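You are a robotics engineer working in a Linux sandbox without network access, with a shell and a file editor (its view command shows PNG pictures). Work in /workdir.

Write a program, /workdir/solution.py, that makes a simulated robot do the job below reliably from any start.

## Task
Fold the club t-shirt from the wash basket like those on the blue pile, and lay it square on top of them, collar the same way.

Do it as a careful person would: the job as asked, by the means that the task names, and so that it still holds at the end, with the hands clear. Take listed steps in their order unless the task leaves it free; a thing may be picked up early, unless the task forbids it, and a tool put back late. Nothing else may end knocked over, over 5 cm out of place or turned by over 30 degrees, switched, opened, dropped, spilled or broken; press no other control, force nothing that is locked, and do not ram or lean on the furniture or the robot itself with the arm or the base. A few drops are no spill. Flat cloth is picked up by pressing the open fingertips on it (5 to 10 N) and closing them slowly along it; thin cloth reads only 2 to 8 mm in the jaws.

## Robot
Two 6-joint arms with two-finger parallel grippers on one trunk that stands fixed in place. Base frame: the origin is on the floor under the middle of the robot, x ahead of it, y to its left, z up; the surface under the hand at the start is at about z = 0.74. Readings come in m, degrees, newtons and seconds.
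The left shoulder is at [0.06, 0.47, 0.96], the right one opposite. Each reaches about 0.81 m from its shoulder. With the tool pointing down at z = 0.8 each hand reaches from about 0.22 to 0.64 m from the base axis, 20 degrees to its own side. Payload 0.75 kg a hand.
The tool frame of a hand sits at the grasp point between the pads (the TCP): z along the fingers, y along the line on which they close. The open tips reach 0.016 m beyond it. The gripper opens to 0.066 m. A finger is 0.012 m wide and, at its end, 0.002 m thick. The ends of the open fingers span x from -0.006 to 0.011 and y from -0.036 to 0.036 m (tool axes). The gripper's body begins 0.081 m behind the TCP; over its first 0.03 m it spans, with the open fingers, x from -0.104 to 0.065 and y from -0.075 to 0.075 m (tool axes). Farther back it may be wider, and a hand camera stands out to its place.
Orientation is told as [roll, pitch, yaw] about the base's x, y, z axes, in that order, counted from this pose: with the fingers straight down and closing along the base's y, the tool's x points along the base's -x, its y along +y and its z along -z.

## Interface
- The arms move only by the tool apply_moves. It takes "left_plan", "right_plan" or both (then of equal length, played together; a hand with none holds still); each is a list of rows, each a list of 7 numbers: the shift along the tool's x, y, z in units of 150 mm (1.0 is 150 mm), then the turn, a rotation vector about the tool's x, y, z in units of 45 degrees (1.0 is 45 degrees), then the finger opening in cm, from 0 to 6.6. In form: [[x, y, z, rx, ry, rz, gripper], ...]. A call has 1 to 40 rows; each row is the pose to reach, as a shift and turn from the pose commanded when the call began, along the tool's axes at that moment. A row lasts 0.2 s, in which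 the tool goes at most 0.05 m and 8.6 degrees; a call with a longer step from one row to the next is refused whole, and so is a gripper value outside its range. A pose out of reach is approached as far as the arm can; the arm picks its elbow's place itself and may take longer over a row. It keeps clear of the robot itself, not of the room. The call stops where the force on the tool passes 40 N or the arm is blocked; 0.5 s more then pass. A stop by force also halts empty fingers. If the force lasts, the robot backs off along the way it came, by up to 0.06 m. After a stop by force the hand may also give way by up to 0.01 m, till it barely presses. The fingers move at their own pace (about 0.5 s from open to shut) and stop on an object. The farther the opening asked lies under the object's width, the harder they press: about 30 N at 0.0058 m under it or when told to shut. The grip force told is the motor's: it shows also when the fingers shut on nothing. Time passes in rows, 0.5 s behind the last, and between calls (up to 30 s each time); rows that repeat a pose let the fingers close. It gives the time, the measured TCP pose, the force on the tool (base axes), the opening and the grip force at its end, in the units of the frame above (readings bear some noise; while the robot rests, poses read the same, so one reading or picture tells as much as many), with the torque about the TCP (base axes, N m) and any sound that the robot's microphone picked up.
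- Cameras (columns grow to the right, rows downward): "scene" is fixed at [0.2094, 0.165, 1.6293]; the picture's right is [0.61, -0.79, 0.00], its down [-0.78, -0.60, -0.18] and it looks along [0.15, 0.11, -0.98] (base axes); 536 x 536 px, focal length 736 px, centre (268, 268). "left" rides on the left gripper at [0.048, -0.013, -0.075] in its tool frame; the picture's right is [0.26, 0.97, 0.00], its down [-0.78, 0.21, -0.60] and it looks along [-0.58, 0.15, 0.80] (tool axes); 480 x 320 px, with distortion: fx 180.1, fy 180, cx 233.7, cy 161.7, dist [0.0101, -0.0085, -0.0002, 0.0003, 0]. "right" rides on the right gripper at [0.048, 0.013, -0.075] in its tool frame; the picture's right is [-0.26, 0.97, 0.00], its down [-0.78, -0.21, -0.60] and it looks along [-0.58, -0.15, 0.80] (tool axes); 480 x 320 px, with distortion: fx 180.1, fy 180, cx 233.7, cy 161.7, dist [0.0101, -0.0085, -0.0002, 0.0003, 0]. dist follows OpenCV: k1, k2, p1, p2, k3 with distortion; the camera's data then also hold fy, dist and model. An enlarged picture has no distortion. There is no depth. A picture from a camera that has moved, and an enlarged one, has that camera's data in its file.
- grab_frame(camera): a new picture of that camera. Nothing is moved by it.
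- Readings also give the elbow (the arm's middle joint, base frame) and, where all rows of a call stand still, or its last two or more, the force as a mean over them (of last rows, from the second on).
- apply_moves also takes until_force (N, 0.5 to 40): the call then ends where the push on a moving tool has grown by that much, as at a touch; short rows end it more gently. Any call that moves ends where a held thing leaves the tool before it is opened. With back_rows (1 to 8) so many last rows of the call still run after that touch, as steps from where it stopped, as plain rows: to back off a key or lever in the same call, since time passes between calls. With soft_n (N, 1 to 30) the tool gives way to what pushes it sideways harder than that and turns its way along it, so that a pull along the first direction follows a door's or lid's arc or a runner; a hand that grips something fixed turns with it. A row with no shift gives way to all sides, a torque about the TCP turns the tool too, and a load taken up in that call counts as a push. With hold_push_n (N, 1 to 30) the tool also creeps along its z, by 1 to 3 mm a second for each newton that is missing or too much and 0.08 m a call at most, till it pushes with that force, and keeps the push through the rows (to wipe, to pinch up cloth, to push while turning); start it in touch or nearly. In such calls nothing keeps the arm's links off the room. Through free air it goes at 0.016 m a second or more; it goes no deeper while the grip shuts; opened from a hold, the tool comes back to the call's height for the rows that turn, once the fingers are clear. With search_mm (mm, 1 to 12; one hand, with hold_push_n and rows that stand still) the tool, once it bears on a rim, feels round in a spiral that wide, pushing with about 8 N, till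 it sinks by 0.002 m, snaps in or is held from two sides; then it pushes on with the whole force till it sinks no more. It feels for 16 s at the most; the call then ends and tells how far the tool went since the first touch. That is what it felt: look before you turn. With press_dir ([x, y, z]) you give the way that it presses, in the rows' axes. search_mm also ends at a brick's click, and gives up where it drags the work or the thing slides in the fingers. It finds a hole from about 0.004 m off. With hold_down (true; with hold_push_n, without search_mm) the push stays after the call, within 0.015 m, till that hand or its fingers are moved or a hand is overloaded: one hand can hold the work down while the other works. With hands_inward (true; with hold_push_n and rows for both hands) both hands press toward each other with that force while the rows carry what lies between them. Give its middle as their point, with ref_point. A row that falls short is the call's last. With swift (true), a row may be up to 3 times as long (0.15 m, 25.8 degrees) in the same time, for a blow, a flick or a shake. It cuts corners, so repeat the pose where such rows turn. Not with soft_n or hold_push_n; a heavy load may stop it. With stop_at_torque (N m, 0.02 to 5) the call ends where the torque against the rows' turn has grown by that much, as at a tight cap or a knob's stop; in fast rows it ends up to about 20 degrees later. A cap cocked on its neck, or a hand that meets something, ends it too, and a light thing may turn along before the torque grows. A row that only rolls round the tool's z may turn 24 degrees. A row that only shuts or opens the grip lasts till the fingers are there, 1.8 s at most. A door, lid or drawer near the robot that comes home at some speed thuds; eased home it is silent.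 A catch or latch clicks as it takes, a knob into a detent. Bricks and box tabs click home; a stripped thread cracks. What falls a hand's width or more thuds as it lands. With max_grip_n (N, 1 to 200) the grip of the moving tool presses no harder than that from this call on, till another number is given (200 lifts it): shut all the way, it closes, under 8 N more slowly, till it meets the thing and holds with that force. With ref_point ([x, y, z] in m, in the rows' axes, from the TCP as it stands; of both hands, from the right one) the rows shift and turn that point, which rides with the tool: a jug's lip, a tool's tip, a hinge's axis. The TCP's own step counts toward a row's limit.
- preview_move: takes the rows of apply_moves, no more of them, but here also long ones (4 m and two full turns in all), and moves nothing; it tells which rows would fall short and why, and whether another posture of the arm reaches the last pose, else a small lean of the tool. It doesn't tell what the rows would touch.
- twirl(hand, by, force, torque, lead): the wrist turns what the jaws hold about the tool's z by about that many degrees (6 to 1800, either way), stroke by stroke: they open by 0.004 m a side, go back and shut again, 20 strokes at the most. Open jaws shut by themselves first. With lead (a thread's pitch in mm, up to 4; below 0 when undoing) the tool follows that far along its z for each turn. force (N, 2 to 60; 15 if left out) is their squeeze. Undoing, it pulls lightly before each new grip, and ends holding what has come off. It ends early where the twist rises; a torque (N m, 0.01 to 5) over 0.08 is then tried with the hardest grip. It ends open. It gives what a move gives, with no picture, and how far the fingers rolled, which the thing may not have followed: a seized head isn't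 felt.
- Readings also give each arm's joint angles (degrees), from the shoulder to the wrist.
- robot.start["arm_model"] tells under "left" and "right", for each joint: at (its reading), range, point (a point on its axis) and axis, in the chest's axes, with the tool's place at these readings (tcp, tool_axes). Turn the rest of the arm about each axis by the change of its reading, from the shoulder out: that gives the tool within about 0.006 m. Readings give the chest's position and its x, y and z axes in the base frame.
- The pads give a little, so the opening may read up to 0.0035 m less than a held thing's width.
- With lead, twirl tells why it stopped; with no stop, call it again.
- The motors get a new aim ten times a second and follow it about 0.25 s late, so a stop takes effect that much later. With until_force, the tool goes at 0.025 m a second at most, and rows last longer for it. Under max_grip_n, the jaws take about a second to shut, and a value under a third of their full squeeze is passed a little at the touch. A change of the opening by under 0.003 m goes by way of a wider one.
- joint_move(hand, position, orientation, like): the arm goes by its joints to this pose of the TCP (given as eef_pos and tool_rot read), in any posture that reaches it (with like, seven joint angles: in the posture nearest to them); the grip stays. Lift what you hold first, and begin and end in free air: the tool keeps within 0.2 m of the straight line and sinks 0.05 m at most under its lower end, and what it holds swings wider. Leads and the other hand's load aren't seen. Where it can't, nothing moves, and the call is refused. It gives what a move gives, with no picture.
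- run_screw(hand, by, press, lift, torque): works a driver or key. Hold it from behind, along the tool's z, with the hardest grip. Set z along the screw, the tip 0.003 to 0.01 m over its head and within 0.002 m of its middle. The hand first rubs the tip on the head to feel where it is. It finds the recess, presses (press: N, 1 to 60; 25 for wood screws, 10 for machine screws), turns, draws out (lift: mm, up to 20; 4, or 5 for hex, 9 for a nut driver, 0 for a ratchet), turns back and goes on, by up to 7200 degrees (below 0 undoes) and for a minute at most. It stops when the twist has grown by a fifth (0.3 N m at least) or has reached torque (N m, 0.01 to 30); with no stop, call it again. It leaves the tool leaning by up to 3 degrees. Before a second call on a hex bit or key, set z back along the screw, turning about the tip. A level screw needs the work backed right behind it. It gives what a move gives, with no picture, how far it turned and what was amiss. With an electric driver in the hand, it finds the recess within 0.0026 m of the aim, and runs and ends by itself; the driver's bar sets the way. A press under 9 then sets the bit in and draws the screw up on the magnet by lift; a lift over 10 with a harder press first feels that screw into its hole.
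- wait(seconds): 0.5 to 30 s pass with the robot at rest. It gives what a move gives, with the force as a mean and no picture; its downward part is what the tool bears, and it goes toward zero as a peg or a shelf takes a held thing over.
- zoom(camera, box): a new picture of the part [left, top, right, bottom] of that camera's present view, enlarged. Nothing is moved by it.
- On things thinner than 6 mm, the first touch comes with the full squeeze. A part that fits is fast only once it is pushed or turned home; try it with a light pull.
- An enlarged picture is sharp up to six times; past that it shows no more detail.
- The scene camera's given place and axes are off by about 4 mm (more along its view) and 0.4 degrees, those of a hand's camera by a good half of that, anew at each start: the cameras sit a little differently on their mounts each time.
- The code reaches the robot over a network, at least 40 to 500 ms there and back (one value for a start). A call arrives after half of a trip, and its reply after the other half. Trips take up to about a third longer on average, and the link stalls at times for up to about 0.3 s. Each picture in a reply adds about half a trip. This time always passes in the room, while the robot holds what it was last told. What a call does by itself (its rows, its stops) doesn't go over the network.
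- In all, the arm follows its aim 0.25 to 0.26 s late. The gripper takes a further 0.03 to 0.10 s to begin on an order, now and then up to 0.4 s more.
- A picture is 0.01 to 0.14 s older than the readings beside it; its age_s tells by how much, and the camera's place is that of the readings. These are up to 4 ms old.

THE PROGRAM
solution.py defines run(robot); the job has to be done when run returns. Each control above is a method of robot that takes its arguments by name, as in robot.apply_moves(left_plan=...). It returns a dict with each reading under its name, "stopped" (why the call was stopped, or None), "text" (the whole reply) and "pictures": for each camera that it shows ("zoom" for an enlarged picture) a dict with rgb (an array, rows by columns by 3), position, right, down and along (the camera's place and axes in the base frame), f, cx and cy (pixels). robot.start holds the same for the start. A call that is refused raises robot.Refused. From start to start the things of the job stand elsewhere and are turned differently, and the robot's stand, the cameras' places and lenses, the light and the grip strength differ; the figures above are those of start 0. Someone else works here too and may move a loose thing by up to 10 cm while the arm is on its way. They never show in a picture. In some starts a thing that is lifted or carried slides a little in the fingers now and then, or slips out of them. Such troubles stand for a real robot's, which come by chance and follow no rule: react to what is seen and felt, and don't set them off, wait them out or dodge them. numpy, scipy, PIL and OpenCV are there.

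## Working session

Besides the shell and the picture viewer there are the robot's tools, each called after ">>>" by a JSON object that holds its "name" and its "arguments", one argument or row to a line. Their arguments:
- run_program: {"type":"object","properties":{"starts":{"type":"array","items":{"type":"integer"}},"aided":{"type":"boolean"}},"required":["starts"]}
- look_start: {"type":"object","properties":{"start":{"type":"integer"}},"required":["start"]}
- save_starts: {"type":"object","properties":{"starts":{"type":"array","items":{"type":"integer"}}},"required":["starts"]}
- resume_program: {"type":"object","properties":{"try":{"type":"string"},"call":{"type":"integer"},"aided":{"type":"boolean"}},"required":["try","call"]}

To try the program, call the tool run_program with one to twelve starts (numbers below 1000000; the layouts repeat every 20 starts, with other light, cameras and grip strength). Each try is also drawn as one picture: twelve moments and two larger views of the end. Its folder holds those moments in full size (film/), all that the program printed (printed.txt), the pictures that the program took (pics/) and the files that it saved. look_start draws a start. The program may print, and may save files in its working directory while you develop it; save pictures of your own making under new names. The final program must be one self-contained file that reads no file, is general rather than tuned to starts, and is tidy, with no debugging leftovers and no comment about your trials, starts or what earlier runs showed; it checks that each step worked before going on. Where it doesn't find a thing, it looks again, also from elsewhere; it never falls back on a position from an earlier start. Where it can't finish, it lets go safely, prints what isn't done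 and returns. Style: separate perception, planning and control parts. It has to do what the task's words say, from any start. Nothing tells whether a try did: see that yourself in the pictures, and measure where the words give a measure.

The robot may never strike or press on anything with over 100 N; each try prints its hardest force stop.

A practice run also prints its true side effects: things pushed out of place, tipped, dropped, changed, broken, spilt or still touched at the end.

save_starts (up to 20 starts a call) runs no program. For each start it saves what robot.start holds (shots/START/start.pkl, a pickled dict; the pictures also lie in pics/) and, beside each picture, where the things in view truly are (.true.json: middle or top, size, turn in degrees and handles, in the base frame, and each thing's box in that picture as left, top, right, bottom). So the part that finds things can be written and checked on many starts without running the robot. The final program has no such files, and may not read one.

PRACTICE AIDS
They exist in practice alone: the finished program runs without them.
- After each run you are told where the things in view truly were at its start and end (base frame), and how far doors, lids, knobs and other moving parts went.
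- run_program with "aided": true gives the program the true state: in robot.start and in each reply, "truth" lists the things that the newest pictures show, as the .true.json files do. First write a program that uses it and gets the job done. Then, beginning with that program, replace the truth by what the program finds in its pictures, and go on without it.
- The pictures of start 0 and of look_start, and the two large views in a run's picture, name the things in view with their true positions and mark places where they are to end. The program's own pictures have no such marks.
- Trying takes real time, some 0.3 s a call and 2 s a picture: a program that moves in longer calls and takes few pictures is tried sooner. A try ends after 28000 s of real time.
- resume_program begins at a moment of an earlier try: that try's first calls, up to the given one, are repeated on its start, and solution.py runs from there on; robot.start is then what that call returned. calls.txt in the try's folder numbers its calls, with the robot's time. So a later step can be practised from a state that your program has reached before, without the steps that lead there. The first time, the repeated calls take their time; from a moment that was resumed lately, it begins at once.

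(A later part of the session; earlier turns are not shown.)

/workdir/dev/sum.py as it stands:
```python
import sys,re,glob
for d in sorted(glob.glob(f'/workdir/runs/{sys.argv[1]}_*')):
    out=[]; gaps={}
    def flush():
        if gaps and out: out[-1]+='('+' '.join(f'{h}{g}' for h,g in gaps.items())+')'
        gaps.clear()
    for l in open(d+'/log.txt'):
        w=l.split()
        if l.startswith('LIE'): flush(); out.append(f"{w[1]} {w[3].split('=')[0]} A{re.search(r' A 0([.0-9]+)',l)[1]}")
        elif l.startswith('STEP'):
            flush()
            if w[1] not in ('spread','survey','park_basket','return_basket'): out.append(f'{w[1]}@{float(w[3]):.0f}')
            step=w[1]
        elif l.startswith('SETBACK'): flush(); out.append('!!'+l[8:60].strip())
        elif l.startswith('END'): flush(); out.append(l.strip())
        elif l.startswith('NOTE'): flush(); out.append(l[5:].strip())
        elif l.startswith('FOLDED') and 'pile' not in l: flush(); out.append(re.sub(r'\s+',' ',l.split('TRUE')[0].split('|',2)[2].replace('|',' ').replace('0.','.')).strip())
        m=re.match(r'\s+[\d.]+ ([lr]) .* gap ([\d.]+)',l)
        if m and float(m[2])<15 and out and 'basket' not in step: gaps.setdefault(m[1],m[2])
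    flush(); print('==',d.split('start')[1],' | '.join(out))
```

>>> {"name": "run_program", "arguments": {
  "starts": [304,305,308,311,315,319,314,316,317,300,309,302],
  "aided": true
}}

```text
start 304: the program ran to its end; ended at 1017 s after 510 calls; force stops 0; side effects: none; picture: runs/067_start304/film.png
truly, at the start (base frame, m): blue club t-shirt middle [0.426, -0.019, 0.776], its own corners (two of the hem, then the upper outer ends) [[0.389, -0.041, 0.746], [0.421, 0.009, 0.745], [0.43, 0.072, 0.745], [0.443, -0.078, 0.745]], the middle of its top edge [0.462, 0.033, 0.769], 19% lying open; wash basket middle [0.417, -0.015, 0.77], turned -112.0 degrees
truly, at the end (base frame, m): blue club t-shirt middle [0.359, -0.112, 0.752], its own corners (two of the hem, then the upper outer ends) [[0.356, -0.354, 0.742], [0.343, -0.172, 0.743], [0.301, 0.139, 0.765], [0.41, -0.293, 0.763]], the middle of its top edge [0.296, -0.056, 0.756], 41% lying open
spread: stopped in row 2 (right hand): the arm was blocked (hand on the robot's body); the commanded
letting go: stopped in row 1 (right hand): the arm was blocked (hand on the robot's body); the comma
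spread: a pinch came up empty

start 305: the program ran to its end; ended at 468 s after 350 calls; force stops 0; side effects: none; picture: runs/067_start305/film.png
truly, at the start (base frame, m): blue club t-shirt middle [0.411, 0.015, 0.776], its own corners (two of the hem, then the upper outer ends) [[0.379, -0.013, 0.746], [0.4, 0.042, 0.745], [0.397, 0.105, 0.745], [0.439, -0.04, 0.745]], the middle of its top edge [0.436, 0.074, 0.769], 20% lying open; wash basket middle [0.402, 0.018, 0.77], turned -101.0 degrees
truly, at the end (base frame, m): blue club t-shirt middle [0.374, -0.738, 0.793], its own corners (two of the hem, then the upper outer ends) [[0.448, -0.734, 0.79], [0.437, -0.794, 0.79], [0.416, -0.693, 0.799], [0.431, -0.787, 0.792]], the middle of its top edge [0.495, -0.73, 0.783], 29% lying open
return_pile: the fingers rode up on the pile

start 308: the program ran to its end; ended at 805 s after 512 calls; force stops 0; side effects: none; picture: runs/067_start308/film.png
truly, at the start (base frame, m): blue club t-shirt middle [0.451, 0.123, 0.776], its own corners (two of the hem, then the upper outer ends) [[0.437, 0.082, 0.746], [0.428, 0.141, 0.745], [0.393, 0.194, 0.745], [0.503, 0.09, 0.745]], the middle of its top edge [0.443, 0.186, 0.769], 20% lying open; wash basket middle [0.441, 0.121, 0.77], turned -71.0 degrees
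truly, at the end (base frame, m): blue club t-shirt middle [0.368, -0.63, 0.794], its own corners (two of the hem, then the upper outer ends) [[0.451, -0.595, 0.791], [0.435, -0.668, 0.788], [0.42, -0.579, 0.799], [0.417, -0.67, 0.79]], the middle of its top edge [0.486, -0.624, 0.783], 29% lying open
truly, parts that move: top tool cabinet drawer slides from 0 (shut) to 375 (open) mm: 0 at the start, 0 to 0 on the way, 0 at the end; second tool cabinet drawer slides from 0 (shut) to 375 (open) mm: 0 at the start, 0 to 0 on the way, 0 at the end; third tool cabinet drawer slides from 0 (shut) to 375 (open) mm: 0 at the start, 0 to 0 on the way, 0 at the end
spread: a pinch came up empty

start 311: the program ran to its end; ended at 956 s after 561 calls; force stops 0; side effects: none; picture: runs/067_start311/film.png
truly, at the start (base frame, m): blue club t-shirt middle [0.414, -0.072, 0.776], its own corners (two of the hem, then the upper outer ends) [[0.387, -0.105, 0.746], [0.398, -0.047, 0.745], [0.384, 0.015, 0.745], [0.451, -0.12, 0.745]], the middle of its top edge [0.428, -0.009, 0.769], 20% lying open; wash basket middle [0.404, -0.07, 0.77], turned -90.0 degrees
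truly, at the end (base frame, m): blue club t-shirt middle [0.371, -0.828, 0.794], its own corners (two of the hem, then the upper outer ends) [[0.452, -0.83, 0.791], [0.447, -0.862, 0.787], [0.41, -0.771, 0.797], [0.421, -0.882, 0.795]], the middle of its top edge [0.485, -0.815, 0.783], 27% lying open
truly, parts that move: third tool cabinet drawer slides from 0 (shut) to 375 (open) mm: 0 at the start, 0 to 0 on the way, 0 at the end
spread: stopped in row 3 (right hand): the arm was blocked (hand on the robot's body); the commanded

start 315: the program ran to its end; ended at 604 s after 383 calls; force stops 0; side effects: none; picture: runs/067_start315/film.png
truly, at the start (base frame, m): blue club t-shirt middle [0.472, -0.11, 0.776], its own corners (two of the hem, then the upper outer ends) [[0.437, -0.134, 0.746], [0.465, -0.082, 0.745], [0.47, -0.019, 0.745], [0.494, -0.168, 0.745]], the middle of its top edge [0.505, -0.055, 0.769], 19% lying open; wash basket middle [0.464, -0.106, 0.77], turned -108.0 degrees
truly, at the end (base frame, m): blue club t-shirt middle [0.418, -0.892, 0.794], its own corners (two of the hem, then the upper outer ends) [[0.486, -0.863, 0.79], [0.496, -0.917, 0.791], [0.461, -0.835, 0.796], [0.485, -0.925, 0.792]], the middle of its top edge [0.537, -0.886, 0.783], 29% lying open
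truly, parts that move: top tool cabinet drawer slides from 0 (shut) to 375 (open) mm: 0 at the start, 0 to 0 on the way, 0 at the end; second tool cabinet drawer slides from 0 (shut) to 375 (open) mm: 0 at the start, 0 to 0 on the way, 0 at the end; third tool cabinet drawer slides from 0 (shut) to 375 (open) mm: 0 at the start, 0 to 0 on the way, 0 at the end
return_pile: the fingers rode up on the pile

start 319: the program ran to its end; ended at 477 s after 357 calls; force stops 0; side effects: none; picture: runs/067_start319/film.png
truly, at the start (base frame, m): blue club t-shirt middle [0.467, 0.067, 0.776], its own corners (two of the hem, then the upper outer ends) [[0.427, 0.054, 0.746], [0.468, 0.096, 0.745], [0.489, 0.156, 0.745], [0.472, 0.006, 0.745]], the middle of its top edge [0.513, 0.112, 0.769], 20% lying open; wash basket middle [0.46, 0.073, 0.77], turned -124.0 degrees
truly, at the end (base frame, m): blue club t-shirt middle [0.44, -0.667, 0.793], its own corners (two of the hem, then the upper outer ends) [[0.511, -0.666, 0.787], [0.495, -0.716, 0.79], [0.489, -0.612, 0.798], [0.505, -0.719, 0.79]], the middle of its top edge [0.566, -0.655, 0.783], 30% lying open
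return_pile: the fingers rode up on the pile

start 314: the program ran to its end; ended at 492 s after 369 calls; force stops 0; side effects: none; picture: runs/067_start314/film.png
truly, at the start (base frame, m): blue club t-shirt middle [0.421, -0.035, 0.776], its own corners (two of the hem, then the upper outer ends) [[0.4, -0.072, 0.746], [0.402, -0.013, 0.745], [0.378, 0.046, 0.745], [0.466, -0.077, 0.745]], the middle of its top edge [0.425, 0.029, 0.769], 20% lying open; wash basket middle [0.411, -0.035, 0.77], turned -82.0 degrees
truly, at the end (base frame, m): blue club t-shirt middle [0.366, -0.82, 0.792], its own corners (two of the hem, then the upper outer ends) [[0.436, -0.796, 0.79], [0.438, -0.868, 0.791], [0.422, -0.77, 0.796], [0.424, -0.87, 0.793]], the middle of its top edge [0.487, -0.811, 0.783], 30% lying open

start 316: the program ran to its end; ended at 562 s after 391 calls; force stops 0; side effects: none; picture: runs/067_start316/film.png
truly, at the start (base frame, m): blue club t-shirt middle [0.432, 0.124, 0.776], its own corners (two of the hem, then the upper outer ends) [[0.392, 0.109, 0.746], [0.431, 0.153, 0.745], [0.45, 0.214, 0.745], [0.44, 0.063, 0.745]], the middle of its top edge [0.476, 0.171, 0.769], 20% lying open; wash basket middle [0.424, 0.13, 0.77], turned -121.0 degrees
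truly, at the end (base frame, m): blue club t-shirt middle [0.367, -0.637, 0.792], its own corners (two of the hem, then the upper outer ends) [[0.435, -0.635, 0.788], [0.451, -0.733, 0.788], [0.4, -0.604, 0.802], [0.443, -0.678, 0.788]], the middle of its top edge [0.485, -0.647, 0.783], 30% lying open
truly, parts that move: top tool cabinet drawer slides from 0 (shut) to 375 (open) mm: 0 at the start, 0 to 0 on the way, 0 at the end; second tool cabinet drawer slides from 0 (shut) to 375 (open) mm: 0 at the start, 0 to 0 on the way, 0 at the end; third tool cabinet drawer slides from 0 (shut) to 375 (open) mm: 0 at the start, 0 to 0 on the way, 0 at the end

start 317: the program ran to its end; ended at 594 s after 438 calls; force stops 0; side effects: none; picture: runs/067_start317/film.png
truly, at the start (base frame, m): blue club t-shirt middle [0.396, 0.149, 0.776], its own corners (two of the hem, then the upper outer ends) [[0.368, 0.116, 0.746], [0.381, 0.174, 0.745], [0.368, 0.236, 0.745], [0.432, 0.099, 0.745]], the middle of its top edge [0.411, 0.211, 0.769], 20% lying open; wash basket middle [0.386, 0.15, 0.77], turned -92.0 degrees
truly, at the end (base frame, m): blue club t-shirt middle [0.373, -0.63, 0.793], its own corners (two of the hem, then the upper outer ends) [[0.435, -0.611, 0.79], [0.445, -0.667, 0.79], [0.429, -0.571, 0.802], [0.427, -0.682, 0.792]], the middle of its top edge [0.492, -0.621, 0.783], 29% lying open
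truly, parts that move: top tool cabinet drawer slides from 0 (shut) to 375 (open) mm: 0 at the start, 0 to 0 on the way, 0 at the end; second tool cabinet drawer slides from 0 (shut) to 375 (open) mm: 0 at the start, 0 to 0 on the way, 0 at the end; third tool cabinet drawer slides from 0 (shut) to 375 (open) mm: 0 at the start, 0 to 0 on the way, 0 at the end

start 300: the program ran to its end; ended at 435 s after 255 calls; force stops 4, the hardest at 40 N; side effects: none; picture: runs/067_start300/film.png
truly, at the start (base frame, m): blue club t-shirt middle [0.428, 0.219, 0.776], its own corners (two of the hem, then the upper outer ends) [[0.397, 0.19, 0.746], [0.416, 0.246, 0.745], [0.411, 0.309, 0.745], [0.458, 0.166, 0.745]], the middle of its top edge [0.451, 0.279, 0.769], 19% lying open; wash basket middle [0.419, 0.222, 0.77], turned -99.0 degrees
truly, at the end (base frame, m): blue club t-shirt middle [0.376, -0.173, 0.748], its own corners (two of the hem, then the upper outer ends) [[0.42, 0.047, 0.745], [0.37, 0.041, 0.741], [0.4, -0.293, 0.746], [0.294, -0.271, 0.741]], the middle of its top edge [0.347, -0.365, 0.742], 50% lying open
halve: stopped in row 11 (left hand): the force on the tool passed its limit at 40 N (the readings a
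halve: stopped in row 11 (right hand): the arm was blocked; the commanded pose is now the measured o
halve: stopped in row 11 (left hand): the force on the tool passed its limit at 40 N (the readings a
halve: stopped in row 11 (right hand): the arm was blocked; the commanded pose is now the measured o
halve: stopped in row 11 (right hand): the arm was blocked (forearm on the other arm); the commanded
halve: stopped in row 11 (right hand): the arm was blocked; the commanded pose is now the measured o
halve: stopped in row 11 (left hand): the force on the tool passed its limit at 40 N (the readings a
halve: stopped in row 11 (left hand): the force on the tool passed its limit at 40 N (the readings a
halve: stopped in row 11 (right hand): the arm was blocked (forearm on the other arm); the commanded

start 309: the program ran to its end; ended at 1183 s after 836 calls; force stops 0; side effects: none; picture: runs/067_start309/film.png
truly, at the start (base frame, m): blue club t-shirt middle [0.454, 0.03, 0.776], its own corners (two of the hem, then the upper outer ends) [[0.437, -0.009, 0.746], [0.433, 0.05, 0.745], [0.402, 0.106, 0.745], [0.503, -0.007, 0.745]], the middle of its top edge [0.451, 0.094, 0.769], 20% lying open; wash basket middle [0.445, 0.029, 0.77], turned -75.0 degrees
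truly, at the end (base frame, m): blue club t-shirt middle [0.339, -0.721, 0.794], its own corners (two of the hem, then the upper outer ends) [[0.419, -0.727, 0.79], [0.402, -0.767, 0.788], [0.394, -0.66, 0.802], [0.383, -0.764, 0.796]], the middle of its top edge [0.461, -0.721, 0.783], 29% lying open
truly, parts that move: top tool cabinet drawer slides from 0 (shut) to 375 (open) mm: 0 at the start, 0 to 0 on the way, 0 at the end; second tool cabinet drawer slides from 0 (shut) to 375 (open) mm: 0 at the start, 0 to 0 on the way, 0 at the end
spread: stopped in row 3 (right hand): the arm was blocked (hand on the robot's body); the commanded
return_basket: the basket is not in sight
return_basket: the basket is not in sight
return_basket: the basket is not in sight
return_basket: the basket is not in sight
return_basket: the basket is not in sight
return_basket: the basket is not in sight
return_basket: the basket is not in sight
return_basket: the basket is not in sight
return_basket: the basket is not in sight

start 302: the program ran to its end; ended at 503 s after 375 calls; force stops 0; side effects: none; picture: runs/067_start302/film.png
truly, at the start (base frame, m): blue club t-shirt middle [0.466, -0.097, 0.776], its own corners (two of the hem, then the upper outer ends) [[0.449, -0.136, 0.746], [0.445, -0.078, 0.745], [0.414, -0.022, 0.745], [0.515, -0.134, 0.745]], the middle of its top edge [0.463, -0.033, 0.769], 20% lying open; wash basket middle [0.456, -0.098, 0.77], turned -75.0 degrees
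truly, at the end (base frame, m): blue club t-shirt middle [0.412, -0.871, 0.793], its own corners (two of the hem, then the upper outer ends) [[0.47, -0.847, 0.787], [0.484, -0.9, 0.79], [0.456, -0.801, 0.797], [0.478, -0.903, 0.793]], the middle of its top edge [0.536, -0.883, 0.783], 29% lying open
truly, parts that move: second tool cabinet drawer slides from 0 (shut) to 375 (open) mm: 0 at the start, 0 to 0 on the way, 0 at the end; third tool cabinet drawer slides from 0 (shut) to 375 (open) mm: 0 at the start, 0 to 0 on the way, 0 at the end
return_pile: the fingers rode up on the pile
return_pile: the fingers rode up on the pile
```

```bash
cd /workdir && cp -r src data/src_067 && python3 dev/sum.py 067; python3 dev/fin.py 067; wc -l src/*.py
```

```text
== 300 DRAG -0.31 A.044(r2.8) | ENDS 0.36 A.056(r4.2 l4.2) | SIDE+1 0.96 A.084(r3.6 l3.9) | SIDE-1 0.94 A.111(r3.1 l6.4) | SIDE+1 1.05 A.109(r2.5 l4.2) | SIDE-1 0.96 A.117(r3.1 l3.4) | SIDE+1 0.99 A.122(r3.6 l4.2) | FOLD 0.98 A.123(r3.9 l5.3) | halve@291 | L .431 W .171 b .008 d .010 em [-3 10] 2 wr .2 | fine | !!stopped in row 11 (left hand): the force on the tool | halve@305 | L .431 W .170 b .007 d .010 em [-4 9] 1 wr .3 | fine | !!stopped in row 11 (right hand): the arm was blocked; | halve@322 | L .432 W .171 b .008 d .010 em [-3 9] 2 wr .3 | fine | !!stopped in row 11 (left hand): the force on the tool | halve@338 | L .432 W .171 b .007 d .011 em [-4 10] 1 wr .3 | fine | !!stopped in row 11 (right hand): the arm was blocked; | halve@354 | L .432 W .171 b .008 d .010 em [-3 10] 2 wr .3 | fine | !!stopped in row 11 (right hand): the arm was blocked | halve@370 | L .431 W .171 b .008 d .010 em [-3 10] 1 wr .2 | fine | !!stopped in row 11 (right hand): the arm was blocked; | halve@386 | L .432 W .172 b .007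 d .010 em [-4 10] 2 wr .3 | fine | !!stopped in row 11 (left hand): the force on the tool | halve@402 | L .431 W .171 b .008 d .011 em [-3 9] 0 wr .3 | fine | !!stopped in row 11 (left hand): the force on the tool | halve@418 | L .431 W .171 b .007 d .011 em [-4 10] 2 wr .3 | fine | !!stopped in row 11 (right hand): the arm was blocked | tidy_up@435 | END 434.6 the shirt is not folded on the pile
== 302 DRAG -0.28 A.038(r4.1) | ENDS 0.28 A.054(r4.8 l4.3) | SIDE+1 0.98 A.086(r3.1 l3.6) | SIDE-1 0.81 A.116(r3.2 l3.9) | SIDE+1 1.07 A.123(r3.4 l4.3) | FOLD 1.07 A.131(r4.1 l4.3) | halve@206 | L .436 W .170 b .006 d .006 em [ -3 -11] 1 wr .0 | collar off the middle 0.8(l6.6 r6.8) | stage@228 | L .252 W .179 b .011 d .010 em [ -4 -10] 0 wr .1 | fine | stage@251 | L .237 W .180 b .004 d .009 em [ 8 -10] 7 wr .0 | askew 0.8 | fetch_pile@258 | push err [-31   6] 14.2 | push err [-7  4] 5.1 | push err [-1 -3] 3.1 | stack@334 | rel [277 -11] -2.9(l6.5 r7.7) | inspect@362 | L .218 W .180 b .012 d .005 em [12 -8] 4 wr .0 | on pile [15. -6.] | sticking out 0.8 | return_pile@367 | push err [-6  0] 1.6 | !!the fingers rode up on the pile | return_pile@408 | push err [7 1] 8.3 | !!the fingers rode up on the pile | return_pile@448 | push err [1 3] -0.4 | inspect@472 | L .228 W .177 b .006 d .012 em [ 7 -13] 3 wr .0 | on pile [  8. -12.] | fine | tidy_up@479 | END 501.5 []
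== 304 DRAG -0.25 A.044(r4.8) | ENDS 0.17 A.050(r4.1 l4.4) | SIDE-1 0.43 A.071(r5.6 l4.1) | SIDE+1 0.54 A.083(r3.3 l3.7) | SIDE-1 0.73 A.106(r2.2 l4.4) | SIDE+1 0.72 A.105(r4.1 l4.4) | SIDE-1 0.85 A.108(r3.7 l4.4) | SIDE+1 0.86 A.108(r3.0 l3.7) | SIDE-1 0.73 A.111(r3.3 l5.2) | SIDE+1 0.87 A.103(r3.3 l3.7) | SIDE-1 0.84 A.109(r3.3 l4.4) | SIDE+1 0.94 A.104(r3.3 l4.1) | SIDE-1 0.85 A.113(r2.6 l3.3) | !!stopped in row 2 (right hand): the arm was blocked ( | SIDE+1 1.02 A.130(r3.0 l3.3) | FOLD 0.98 A.127(r3.0 l3.3) | halve@534 | L .435 W .173 b .009 d .020 em [-5 9] 4 wr .0 | not square 1.0 | DRAG 0.40 A.073(r7.4) | ENDS 0.10 A.048(r3.7 l4.8) | DRAG 0.62 A.095(r3.7) | ENDS 0.19 A.048(r8.1 l4.8) | DRAG 0.70 A.085(r8.1) | ENDS 0.75 A.070(r3.3 l4.1) | DRAG 0.31 A.062(r1.9) | ENDS 0.30 A.061(r3.7 l3.3) | SIDE+1 0.99 A.095(r3.3 l3.3) | SIDE-1 0.49 A.122(r3.3 l4.1) | SIDE+1 1.06 A.133(r3.3 l3.7) | FOLD 1.03 A.134(r3.3 l4.4) | halve@908 | L .443 W .170 b .007 d .012 em [-5 7] 3 wr .0 | fine(l5.9 r6.3) | stage@935 | L .267 W .178 b .023 d .006 em [-6 7] 2 wr .0 | wrong length 0.8, sticking out 1.2 | DRAG -0.42 A.050(r0.0) | !!a pinch came up empty(r0.0) | DRAG -0.46 A.049(r1.5) | DRAG -0.30 A.045(r4.1) | tidy_up@1017 | END 1017.2 the shirt is not folded on the pile
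== 305 DRAG -0.31 A.041(r8.4) | ENDS 0.31 A.055(r3.6 l4.8) | SIDE+1 0.71 A.076(r3.8 l3.8) | SIDE-1 0.79 A.134(r2.9 l3.8) | SIDE+1 1.03 A.123(r3.4 l4.6) | FOLD 1.04 A.129(r3.8 l3.8) | halve@208 | L .440 W .180 b .003 d .007 em [ 1 10] 1 wr .0 | fine(l6.2 r6.0) | stage@228 | L .253 W .177 b .010 d .009 em [-1 7] 0 wr .5 | fine | stage@250 | L .242 W .178 b .011 d .011 em [ 9 11] 9 wr .0 | askew 1.0 | fetch_pile@256 | push err [-12  10] 5.9 | push err [-1 -2] -0.1 | push err [15 -2] -1.4 | stack@328 | rel [272  11] 1.5(l3.8 r8.6) | inspect@351 | L .227 W .187 b .010 d .012 em [10 16] 5 wr .0 | on pile [13. 13.] | collar off the middle 0.8 | return_pile@357 | push err [ 2 -3] 5.2 | !!the fingers rode up on the pile | return_pile@394 | push err [ 16 -14] 4.4 | push err [ 9 12] -1.8 | inspect@438 | L .232 W .209 b .003 d .011 em [ 4 -1] 4 wr .1 | on pile [ 11. -24.] | wrong width 1.1 | tidy_up@445 | END 466.7 []
== 308 DRAG -0.24 A.051(r2.9) | ENDS 0.32 A.056(r3.4 l3.4) | SIDE+1 1.05 A.099(r5.3 l3.5) | SIDE-1 0.91 A.120(r2.9 l4.1) | SIDE+1 1.06 A.132(r3.0 l4.0) | FOLD 1.04 A.133(r3.5 l4.4) | halve@242 | L .442 W .174 b .005 d .006 em [-4 4] 1 wr .0 | fine(l6.1 r6.5) | stage@266 | L .247 W .176 b .005 d .007 em [-5 3] 3 wr .0 | fine | stage@293 | L .234 W .176 b .006 d .008 em None wr .0 | emblem not on top inf | DRAG -0.43 A.043(r0.0) | !!a pinch came up empty(r0.0) | DRAG -0.42 A.042(r5.2) | DRAG -0.29 A.047(r4.0) | ENDS 0.42 A.061(r4.0 l4.6) | SIDE+1 1.05 A.101(r4.9 l3.8) | SIDE-1 0.95 A.128(r3.0 l3.8) | SIDE+1 1.06 A.131(r3.2 l4.3) | FOLD 1.05 A.133(r3.7 l4.0) | halve@520 | L .443 W .180 b .005 d .015 em [-4 0] 2 wr .0 | not square 0.8(l6.0 r5.5) | stage@541 | L .251 W .187 b .008 d .006 em [-7 1] 4 wr .0 | fine | stage@568 | L .239 W .186 b .006 d .013 em [4 5] 10 wr .0 |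 askew 1.1 | fetch_pile@575 | push err [0 2] 5.2 | push err [-3 -6] 0.8 | push err [ 6 -5] -0.5 | stack@652 | rel [266   9] -0.0(l4.4 r4.8) | inspect@678 | L .216 W .190 b .010 d .010 em [6 2] 7 wr .0 | on pile [-4.  9.] | fine | return_pile@684 | push err [6 3] 9.9 | push err [21 -3] 4.2 | push err [-2  3] -0.4 | inspect@758 | L .223 W .184 b .009 d .005 em [ 0 -3] 2 wr .0 | on pile [ 3. -2.] | fine | tidy_up@765 | END 803.1 []
== 309 DRAG -0.34 A.041(r4.8) | ENDS 0.25 A.058(r5.9 l2.9) | SIDE-1 0.75 A.071(r6.6 l3.4) | DRAG -0.28 A.087(r2.5) | ENDS 0.28 A.054(r3.8 l4.0) | ENDS 0.98 A.098(r3.8 l5.1) | SIDE-1 0.79 A.077(r3.9 l3.5) | SIDE-1 0.42 A.096(r3.2 l4.0) | !!stopped in row 3 (right hand): the arm was blocked ( | SIDE+1 0.93 A.121(r3.9 l4.9) | FOLD 1.06 A.124(r3.6 l3.9) | halve@340 | L .436 W .174 b .004 d .007 em [-3 3] 1 wr .0 | fine(l6.5 r7.0) | stage@365 | L .241 W .182 b .010 d .007 em [-5 2] -0 wr .0 | fine | stage@390 | L .226 W .179 b .011 d .008 em None wr 1.6 | emblem not on top inf | DRAG -0.43 A.043(r7.4) | DRAG -0.34 A.028(r5.3) | DRAG -0.11 A.042(r2.1) | ENDS -0.11 A.060(r3.8 l4.4) | SIDE-1 0.73 A.088(r2.7 l3.0) | DRAG 0.82 A.089(r3.5) | ENDS 0.27 A.063(r3.2 l3.9) | ENDS 0.91 A.100(r2.9 l4.4) | SIDE+1 0.84 A.085(r3.2 l3.2) | SIDE-1 0.88 A.115(r3.5 l2.9) | SIDE+1 1.03 A.123(r3.2 l3.6) | FOLD 1.05 A.125(r3.8 l3.9) | halve@740 | L .429 W .177 b .005 d .011 em [-3 -8] 2 wr .0 | fine(l4.9 r6.1) | stage@765 | L .242 W .179 b .006 d .006 em [ -6 -10] 2 wr .0 | fine | stage@790 | L .232 W .178 b .004 d .008 em [ 9 -17] -9 wr .0 | collar off the middle 1.1, askew 1.0 | fetch_pile@797 | push err [-10  -3] 11.2 | push err [-7 -5] 2.9 | push err [ 6 -4] 1.6 | stack@876 | rel [246  -4] -1.4(l4.2 r7.7) | inspect@902 | L .226 W .181 b .013 d .014 em [ 2 -4] 3 wr .0 |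 on pile [-5. -6.] | sticking out 0.9 | return_pile@907 | push err [  6 -10] 3.8 | push err [43 19] 11.9 | push err [-8 -5] -0.0 | push err [-17  12] -1.2 | inspect@999 | L .223 W .184 b .008 d .012 em [ -1 -12] 3 wr .0 | on pile [ -0. -12.] | fine | tidy_up@1006 | !!the basket is not in sight | !!the basket is not in sight | !!the basket is not in sight | !!the basket is not in sight | !!the basket is not in sight | !!the basket is not in sight | !!the basket is not in sight | !!the basket is not in sight | !!the basket is not in sight | END 1181.7 []
== 311 DRAG -0.26 A.046(r3.4) | ENDS 0.11 A.047(r6.8 l6.1) | SIDE-1 0.49 A.065(r2.9 l4.5) | DRAG 0.32 A.052(r4.7) | ENDS 0.39 A.054(r3.2 l4.1) | DRAG 0.23 A.041(r6.7) | ENDS 0.27 A.056(r7.0 l4.3) | SIDE-1 0.50 A.067(r3.2 l4.7) | !!stopped in row 3 (right hand): the arm was blocked ( | DRAG 0.24 A.049(r3.6) | ENDS 0.39 A.056(r4.9 l4.7) | DRAG 0.10 A.049(r2.3) | ENDS 0.29 A.058(r6.7 l4.0) | SIDE+1 0.68 A.075(r4.3 l4.3) | SIDE+1 0.75 A.077(r8.1 l4.1) | SIDE+1 0.83 A.128(r4.1 l4.1) | SIDE-1 1.03 A.121(r3.2 l4.7) | SIDE+1 1.05 A.130(r3.8 l3.8) | FOLD 1.04 A.132(r4.1 l3.8) | halve@631 | L .441 W .172 b .007 d .013 em [-2 3] 0 wr .0 | fine(l6.1 r8.3) | stage@657 | L .249 W .175 b .004 d .005 em [-3 2] 2 wr .0 | fine | stage@684 | L .231 W .174 b .004 d .007 em [14 -5] -7 wr .0 | askew 0.8 | fetch_pile@691 | push err [-2 15] 2.1 | push err [-10   6] 0.1 | push err [7 0] -1.2 | stack@780 | rel [255   2] 0.5(l6.8 r7.0) | inspect@806 | L .211 W .178 b .008 d .010 em [14 5] 1 wr .0 | on pile [-2.  7.] | fine | return_pile@813 | push err [ 6 12] 4.3 | push err [17  6] 1.0 | push err [ 0 10] -1.1 | push err [ 1 12] -0.8 | inspect@919 | L .219 W .174 b .003 d .008 em [7 0] 1 wr .0 | on pile [7. 0.] | fine | tidy_up@928 | END 954.2 []
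== 314 DRAG -0.32 A.048(r3.8) | ENDS 0.28 A.053(r4.3 l3.5) | SIDE+1 1.01 A.094(r7.0 l4.3) | SIDE-1 0.82 A.114(r3.2 l6.7) | SIDE+1 0.97 A.121(r4.6 l5.1) | FOLD 1.03 A.130(r4.3 l4.3) | halve@204 | L .438 W .176 b .006 d .005 em [-4 5] 5 wr .4 | fine(l6.7 r4.9) | stage@226 | L .251 W .180 b .010 d .006 em [-3 7] 0 wr .0 | fine | stage@249 | L .237 W .176 b .009 d .010 em [9 8] 6 wr .0 | fine | fetch_pile@255 | push err [ 6 22] -1.3 | push err [-7  2] -0.6 | push err [ 7 -3] -1.2 | stack@329 | rel [253   6] 0.5(l7.3 r4.1) | inspect@355 | L .223 W .184 b .014 d .008 em [11 15] 5 wr .0 | on pile [ 5. 23.] | sticking out 0.9 | return_pile@360 | push err [ 7 14] 3.1 | push err [ 5 13] -1.5 | push err [ 1 25] -0.1 | push err [-4 13] 0.2 | inspect@448 | L .233 W .172 b .004 d .009 em [5 7] 2 wr .0 | on pile [11. 11.] | fine | tidy_up@455 | END 490.6 []
== 315 DRAG -0.28 A.038(r3.2) | SIDE+1 0.46 A.068(r3.8 l3.5) | SIDE-1 0.89 A.120(r4.6 l3.2) | SIDE+1 0.93 A.119(r3.8 l2.8) | SIDE-1 0.98 A.132(r2.8 l1.8) | SIDE+1 1.09 A.128(r3.5 l3.2) | FOLD 1.06 A.133(r3.8 l2.1) | halve@273 | L .436 W .175 b .006 d .004 em [-5 -3] -0 wr .0 | fine(l5.3 r5.3) | stage@296 | L .251 W .180 b .008 d .004 em [-3 -3] -1 wr .0 | fine | stage@323 | L .238 W .179 b .007 d .010 em [ 5 -6] 1 wr .0 | fine | fetch_pile@331 | push err [-10  11] 5.8 | push err [6 5] 2.3 | push err [8 0] 0.3 | stack@423 | rel [267  -2] -0.1(l6.3 r4.6) | inspect@453 | L .219 W .186 b .012 d .016 em [6 1] 4 wr .0 | on pile [5. 1.] | sticking out 0.8, not square 0.8 | return_pile@459 | push err [4 7] 7.3 | !!the fingers rode up on the pile | return_pile@511 | push err [16 -3] 2.3 | push err [4 1] 0.2 | inspect@568 | L .226 W .190 b .003 d .009 em [ 2 -9] 4 wr .0 | on pile [ 3. -8.] | fine | tidy_up@577 | END 602.4 []
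== 316 DRAG -0.32 A.046(r3.6) | ENDS 0.24 A.053(r7.6 l3.4) | DRAG 0.35 A.054(r3.4) | ENDS 0.36 A.054(r3.8 l4.2) | ENDS 0.82 A.104(r3.8 l6.5) | SIDE-1 0.81 A.078(r3.8 l4.4) | SIDE-1 0.60 A.109(r6.1 l4.6) | SIDE+1 1.06 A.127(r3.6 l4.8) | FOLD 1.05 A.134(r3.8 l3.6) | halve@306 | L .439 W .179 b .009 d .009 em [-4 5] -3 wr .0 | fine(l4.0 r3.6) | stage@326 | L .246 W .189 b .009 d .005 em [-5 3] -2 wr .0 | fine | stage@348 | L .236 W .187 b .008 d .012 em [10 -1] -10 wr .0 | askew 1.1 | fetch_pile@355 | push err [0 2] 1.6 | push err [-10   2] 0.7 | push err [ 5 -6] -0.7 | stack@426 | rel [269   9] 1.0(l8.0 r9.0) | inspect@448 | L .211 W .184 b .007 d .006 em [10 3] -5 wr .0 | on pile [-5.  8.] | fine | return_pile@454 | push err [-1  0] -3.8 | push err [  4 -11] -2.2 | push err [ 0 -4] -1.3 | inspect@518 | L .226 W .193 b .004 d .010 em [4 2] -4 wr .0 | on pile [ 8. -1.] | fine | tidy_up@525 | END 560.2 []
== 317 DRAG -0.29 A.043(r3.5) | ENDS 0.25 A.049(r3.2 l4.5) | DRAG -0.01 A.090(r3.2) | ENDS 0.24 A.048(r3.5 l3.5) | DRAG 0.85 A.089(r2.6) | ENDS 0.25 A.054(r3.8 l2.6) | SIDE+1 1.03 A.092(r3.8 l3.5) | SIDE-1 0.82 A.115(r3.5 l5.1) | SIDE+1 1.07 A.126(r3.2 l4.2) | FOLD 1.03 A.135(r3.8 l3.2) | halve@319 | L .439 W .173 b .006 d .009 em [-2 2] 1 wr .0 | fine(l7.4 r6.7) | stage@341 | L .252 W .175 b .005 d .004 em [-3 1] 2 wr .0 | fine | stage@366 | L .239 W .172 b .009 d .010 em [9 3] 1 wr .0 | fine | stage@382 | L .239 W .172 b .008 d .009 em [9 2] -1 wr .0 | fine | fetch_pile@388 | push err [-10   2] 10.2 | push err [-3  7] 0.5 | push err [5 8] -1.6 | stack@456 | rel [259   1] 1.7(l7.0 r4.5) | inspect@481 | L .217 W .180 b .013 d .008 em [9 6] 4 wr 1.4 | on pile [1. 8.] | sticking out 0.8 | return_pile@486 | push err [-3  3] 3.4 | push err [21  7] 6.9 | push err [1 5] -0.5 | inspect@551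 | L .225 W .177 b .004 d .008 em [6 0] 1 wr 3.2 | on pile [8. 0.] | fine | tidy_up@558 | END 593.0 []
== 319 DRAG -0.31 A.044(r4.1) | ENDS 0.14 A.048(r3.5 l3.2) | SIDE+1 0.86 A.083(r3.0 l3.5) | SIDE-1 0.95 A.116(r3.5 l4.6) | SIDE+1 1.08 A.121(r3.2 l3.2) | FOLD 1.07 A.129(r3.9 l5.3) | halve@221 | L .432 W .171 b .006 d .010 em [-2 3] -0 wr .0 | fine(l6.2 r6.2) | stage@239 | L .251 W .178 b .006 d .005 em [-2 4] -1 wr .0 | fine | stage@264 | L .237 W .178 b .008 d .009 em [9 5] 4 wr .0 | fine | fetch_pile@270 | push err [7 5] 2.6 | push err [0 9] 0.2 | push err [4 4] -1.5 | stack@341 | rel [275   2] 1.2(l7.1 r6.7) | inspect@364 | L .221 W .180 b .005 d .011 em [10 7] 1 wr .0 | on pile [10.  8.] | fine | return_pile@369 | push err [-6  5] -2.2 | !!the fingers rode up on the pile | return_pile@412 | push err [ 6 22] -1.7 | inspect@435 | L .225 W .183 b .005 d .007 em [ 5 -1] -1 wr .0 | on pile [ 8. -3.] | fine | tidy_up@442 | END 476.1 []
067_start302 near +4 far -15 right +4 left +1 neck [112.  -6.] top 0.815 pile ('0.351', '-0.065') ('0.358', '-0.075') seen [ 0.35  -0.073 sh [['0.004', '0.01'], ['0.01', '-0.004']] |  L 0.252 W 0.179 L 0.237 W 0.180 | L 0.218 W 0.180
067_start305 near +5 far -12 right +4 left -4 neck [107.  14.] top 0.816 pile ('0.372', '-0.055') ('0.371', '-0.073') seen [ 0.373 -0.058 sh [['-0.002', '0.004'], ['-0.', '-0.004']] |  L 0.253 W 0.177 L 0.242 W 0.178 | L 0.227 W 0.187
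067_start308 near +4 far -26 right +4 left +3 neck [101.  19.] top 0.819 pile ('0.369', '-0.053') ('0.37', '-0.071') seen [ 0.37  -0.062 sh [['-0.002', '0.006'], ['-0.002', '0.008']] |  L 0.251 W 0.187 L 0.239 W 0.186 | L 0.216 W 0.190
067_start309 near +8 far -23 right +2 left -0 neck [109.  13.] top 0.821 pile ('0.378', '-0.032') ('0.378', '-0.049') seen [ 0.375 -0.044 sh [['-0.', '0.012'], ['0.006', '0.002']] |  L 0.242 W 0.179 L 0.232 W 0.178 | L 0.226 W 0.181
067_start311 near +1 far -22 right +5 left -11 neck [97. 18.] top 0.815 pile ('0.382', '-0.033') ('0.382', '-0.046') seen [ 0.373 -0.034 sh [['0.004', '-0.008'], ['0.004', '-0.']] |  L 0.249 W 0.175 L 0.231 W 0.174 | L 0.211 W 0.178
067_start314 near +2 far -18 right +16 left +7 neck [106.  32.] top 0.813 pile ('0.379', '-0.036') ('0.377', '-0.049') seen [ 0.372 -0.04  sh [['-0.004', '0.008'], ['0.002', '0.004']] |  L 0.251 W 0.180 L 0.237 W 0.176 | L 0.223 W 0.184
067_start315 near +8 far -20 right +4 left +1 neck [106.  10.] top 0.824 pile ('0.367', '-0.04') ('0.369', '-0.058') seen [ 0.365 -0.047 sh [['-0.006', '0.004'], ['0.002', '-0.002']] |  L 0.251 W 0.180 L 0.238 W 0.179 | L 0.219 W 0.186
067_start316 near +1 far -27 right +4 left +6 neck [97. -6.] top 0.815 pile ('0.365', '-0.055') ('0.363', '-0.066') seen [ 0.367 -0.06  sh [['-0.', '0.006'], ['-0.01', '0.004']] |  L 0.246 W 0.189 L 0.236 W 0.187 | L 0.211 W 0.184
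067_start317 near -1 far -22 right +5 left -3 neck [98. 14.] top 0.821 pile ('0.352', '-0.039') ('0.351', '-0.052') seen [ 0.364 -0.043 sh [['-0.016', '0.002'], ['-0.02', '-0.01']] |  L 0.252 W 0.175 L 0.239 W 0.172 L 0.239 W 0.172 | L 0.217 W 0.180
067_start319 near -0 far -15 right +6 left -4 neck [108.   8.] top 0.82 pile ('0.364', '-0.03') ('0.363', '-0.04') seen [ 0.363 -0.032 sh [['-0.002', '-0.002'], ['0.002', '-0.004']] |  L 0.251 W 0.178 L 0.237 W 0.178 | L 0.221 W 0.180
    94 src/a_geometry.py
   667 src/b_perception.py
   477 src/c_planning.py
   285 src/d_control.py
   397 src/e_job.py
   127 src/z_debug.py
  2047 total
```

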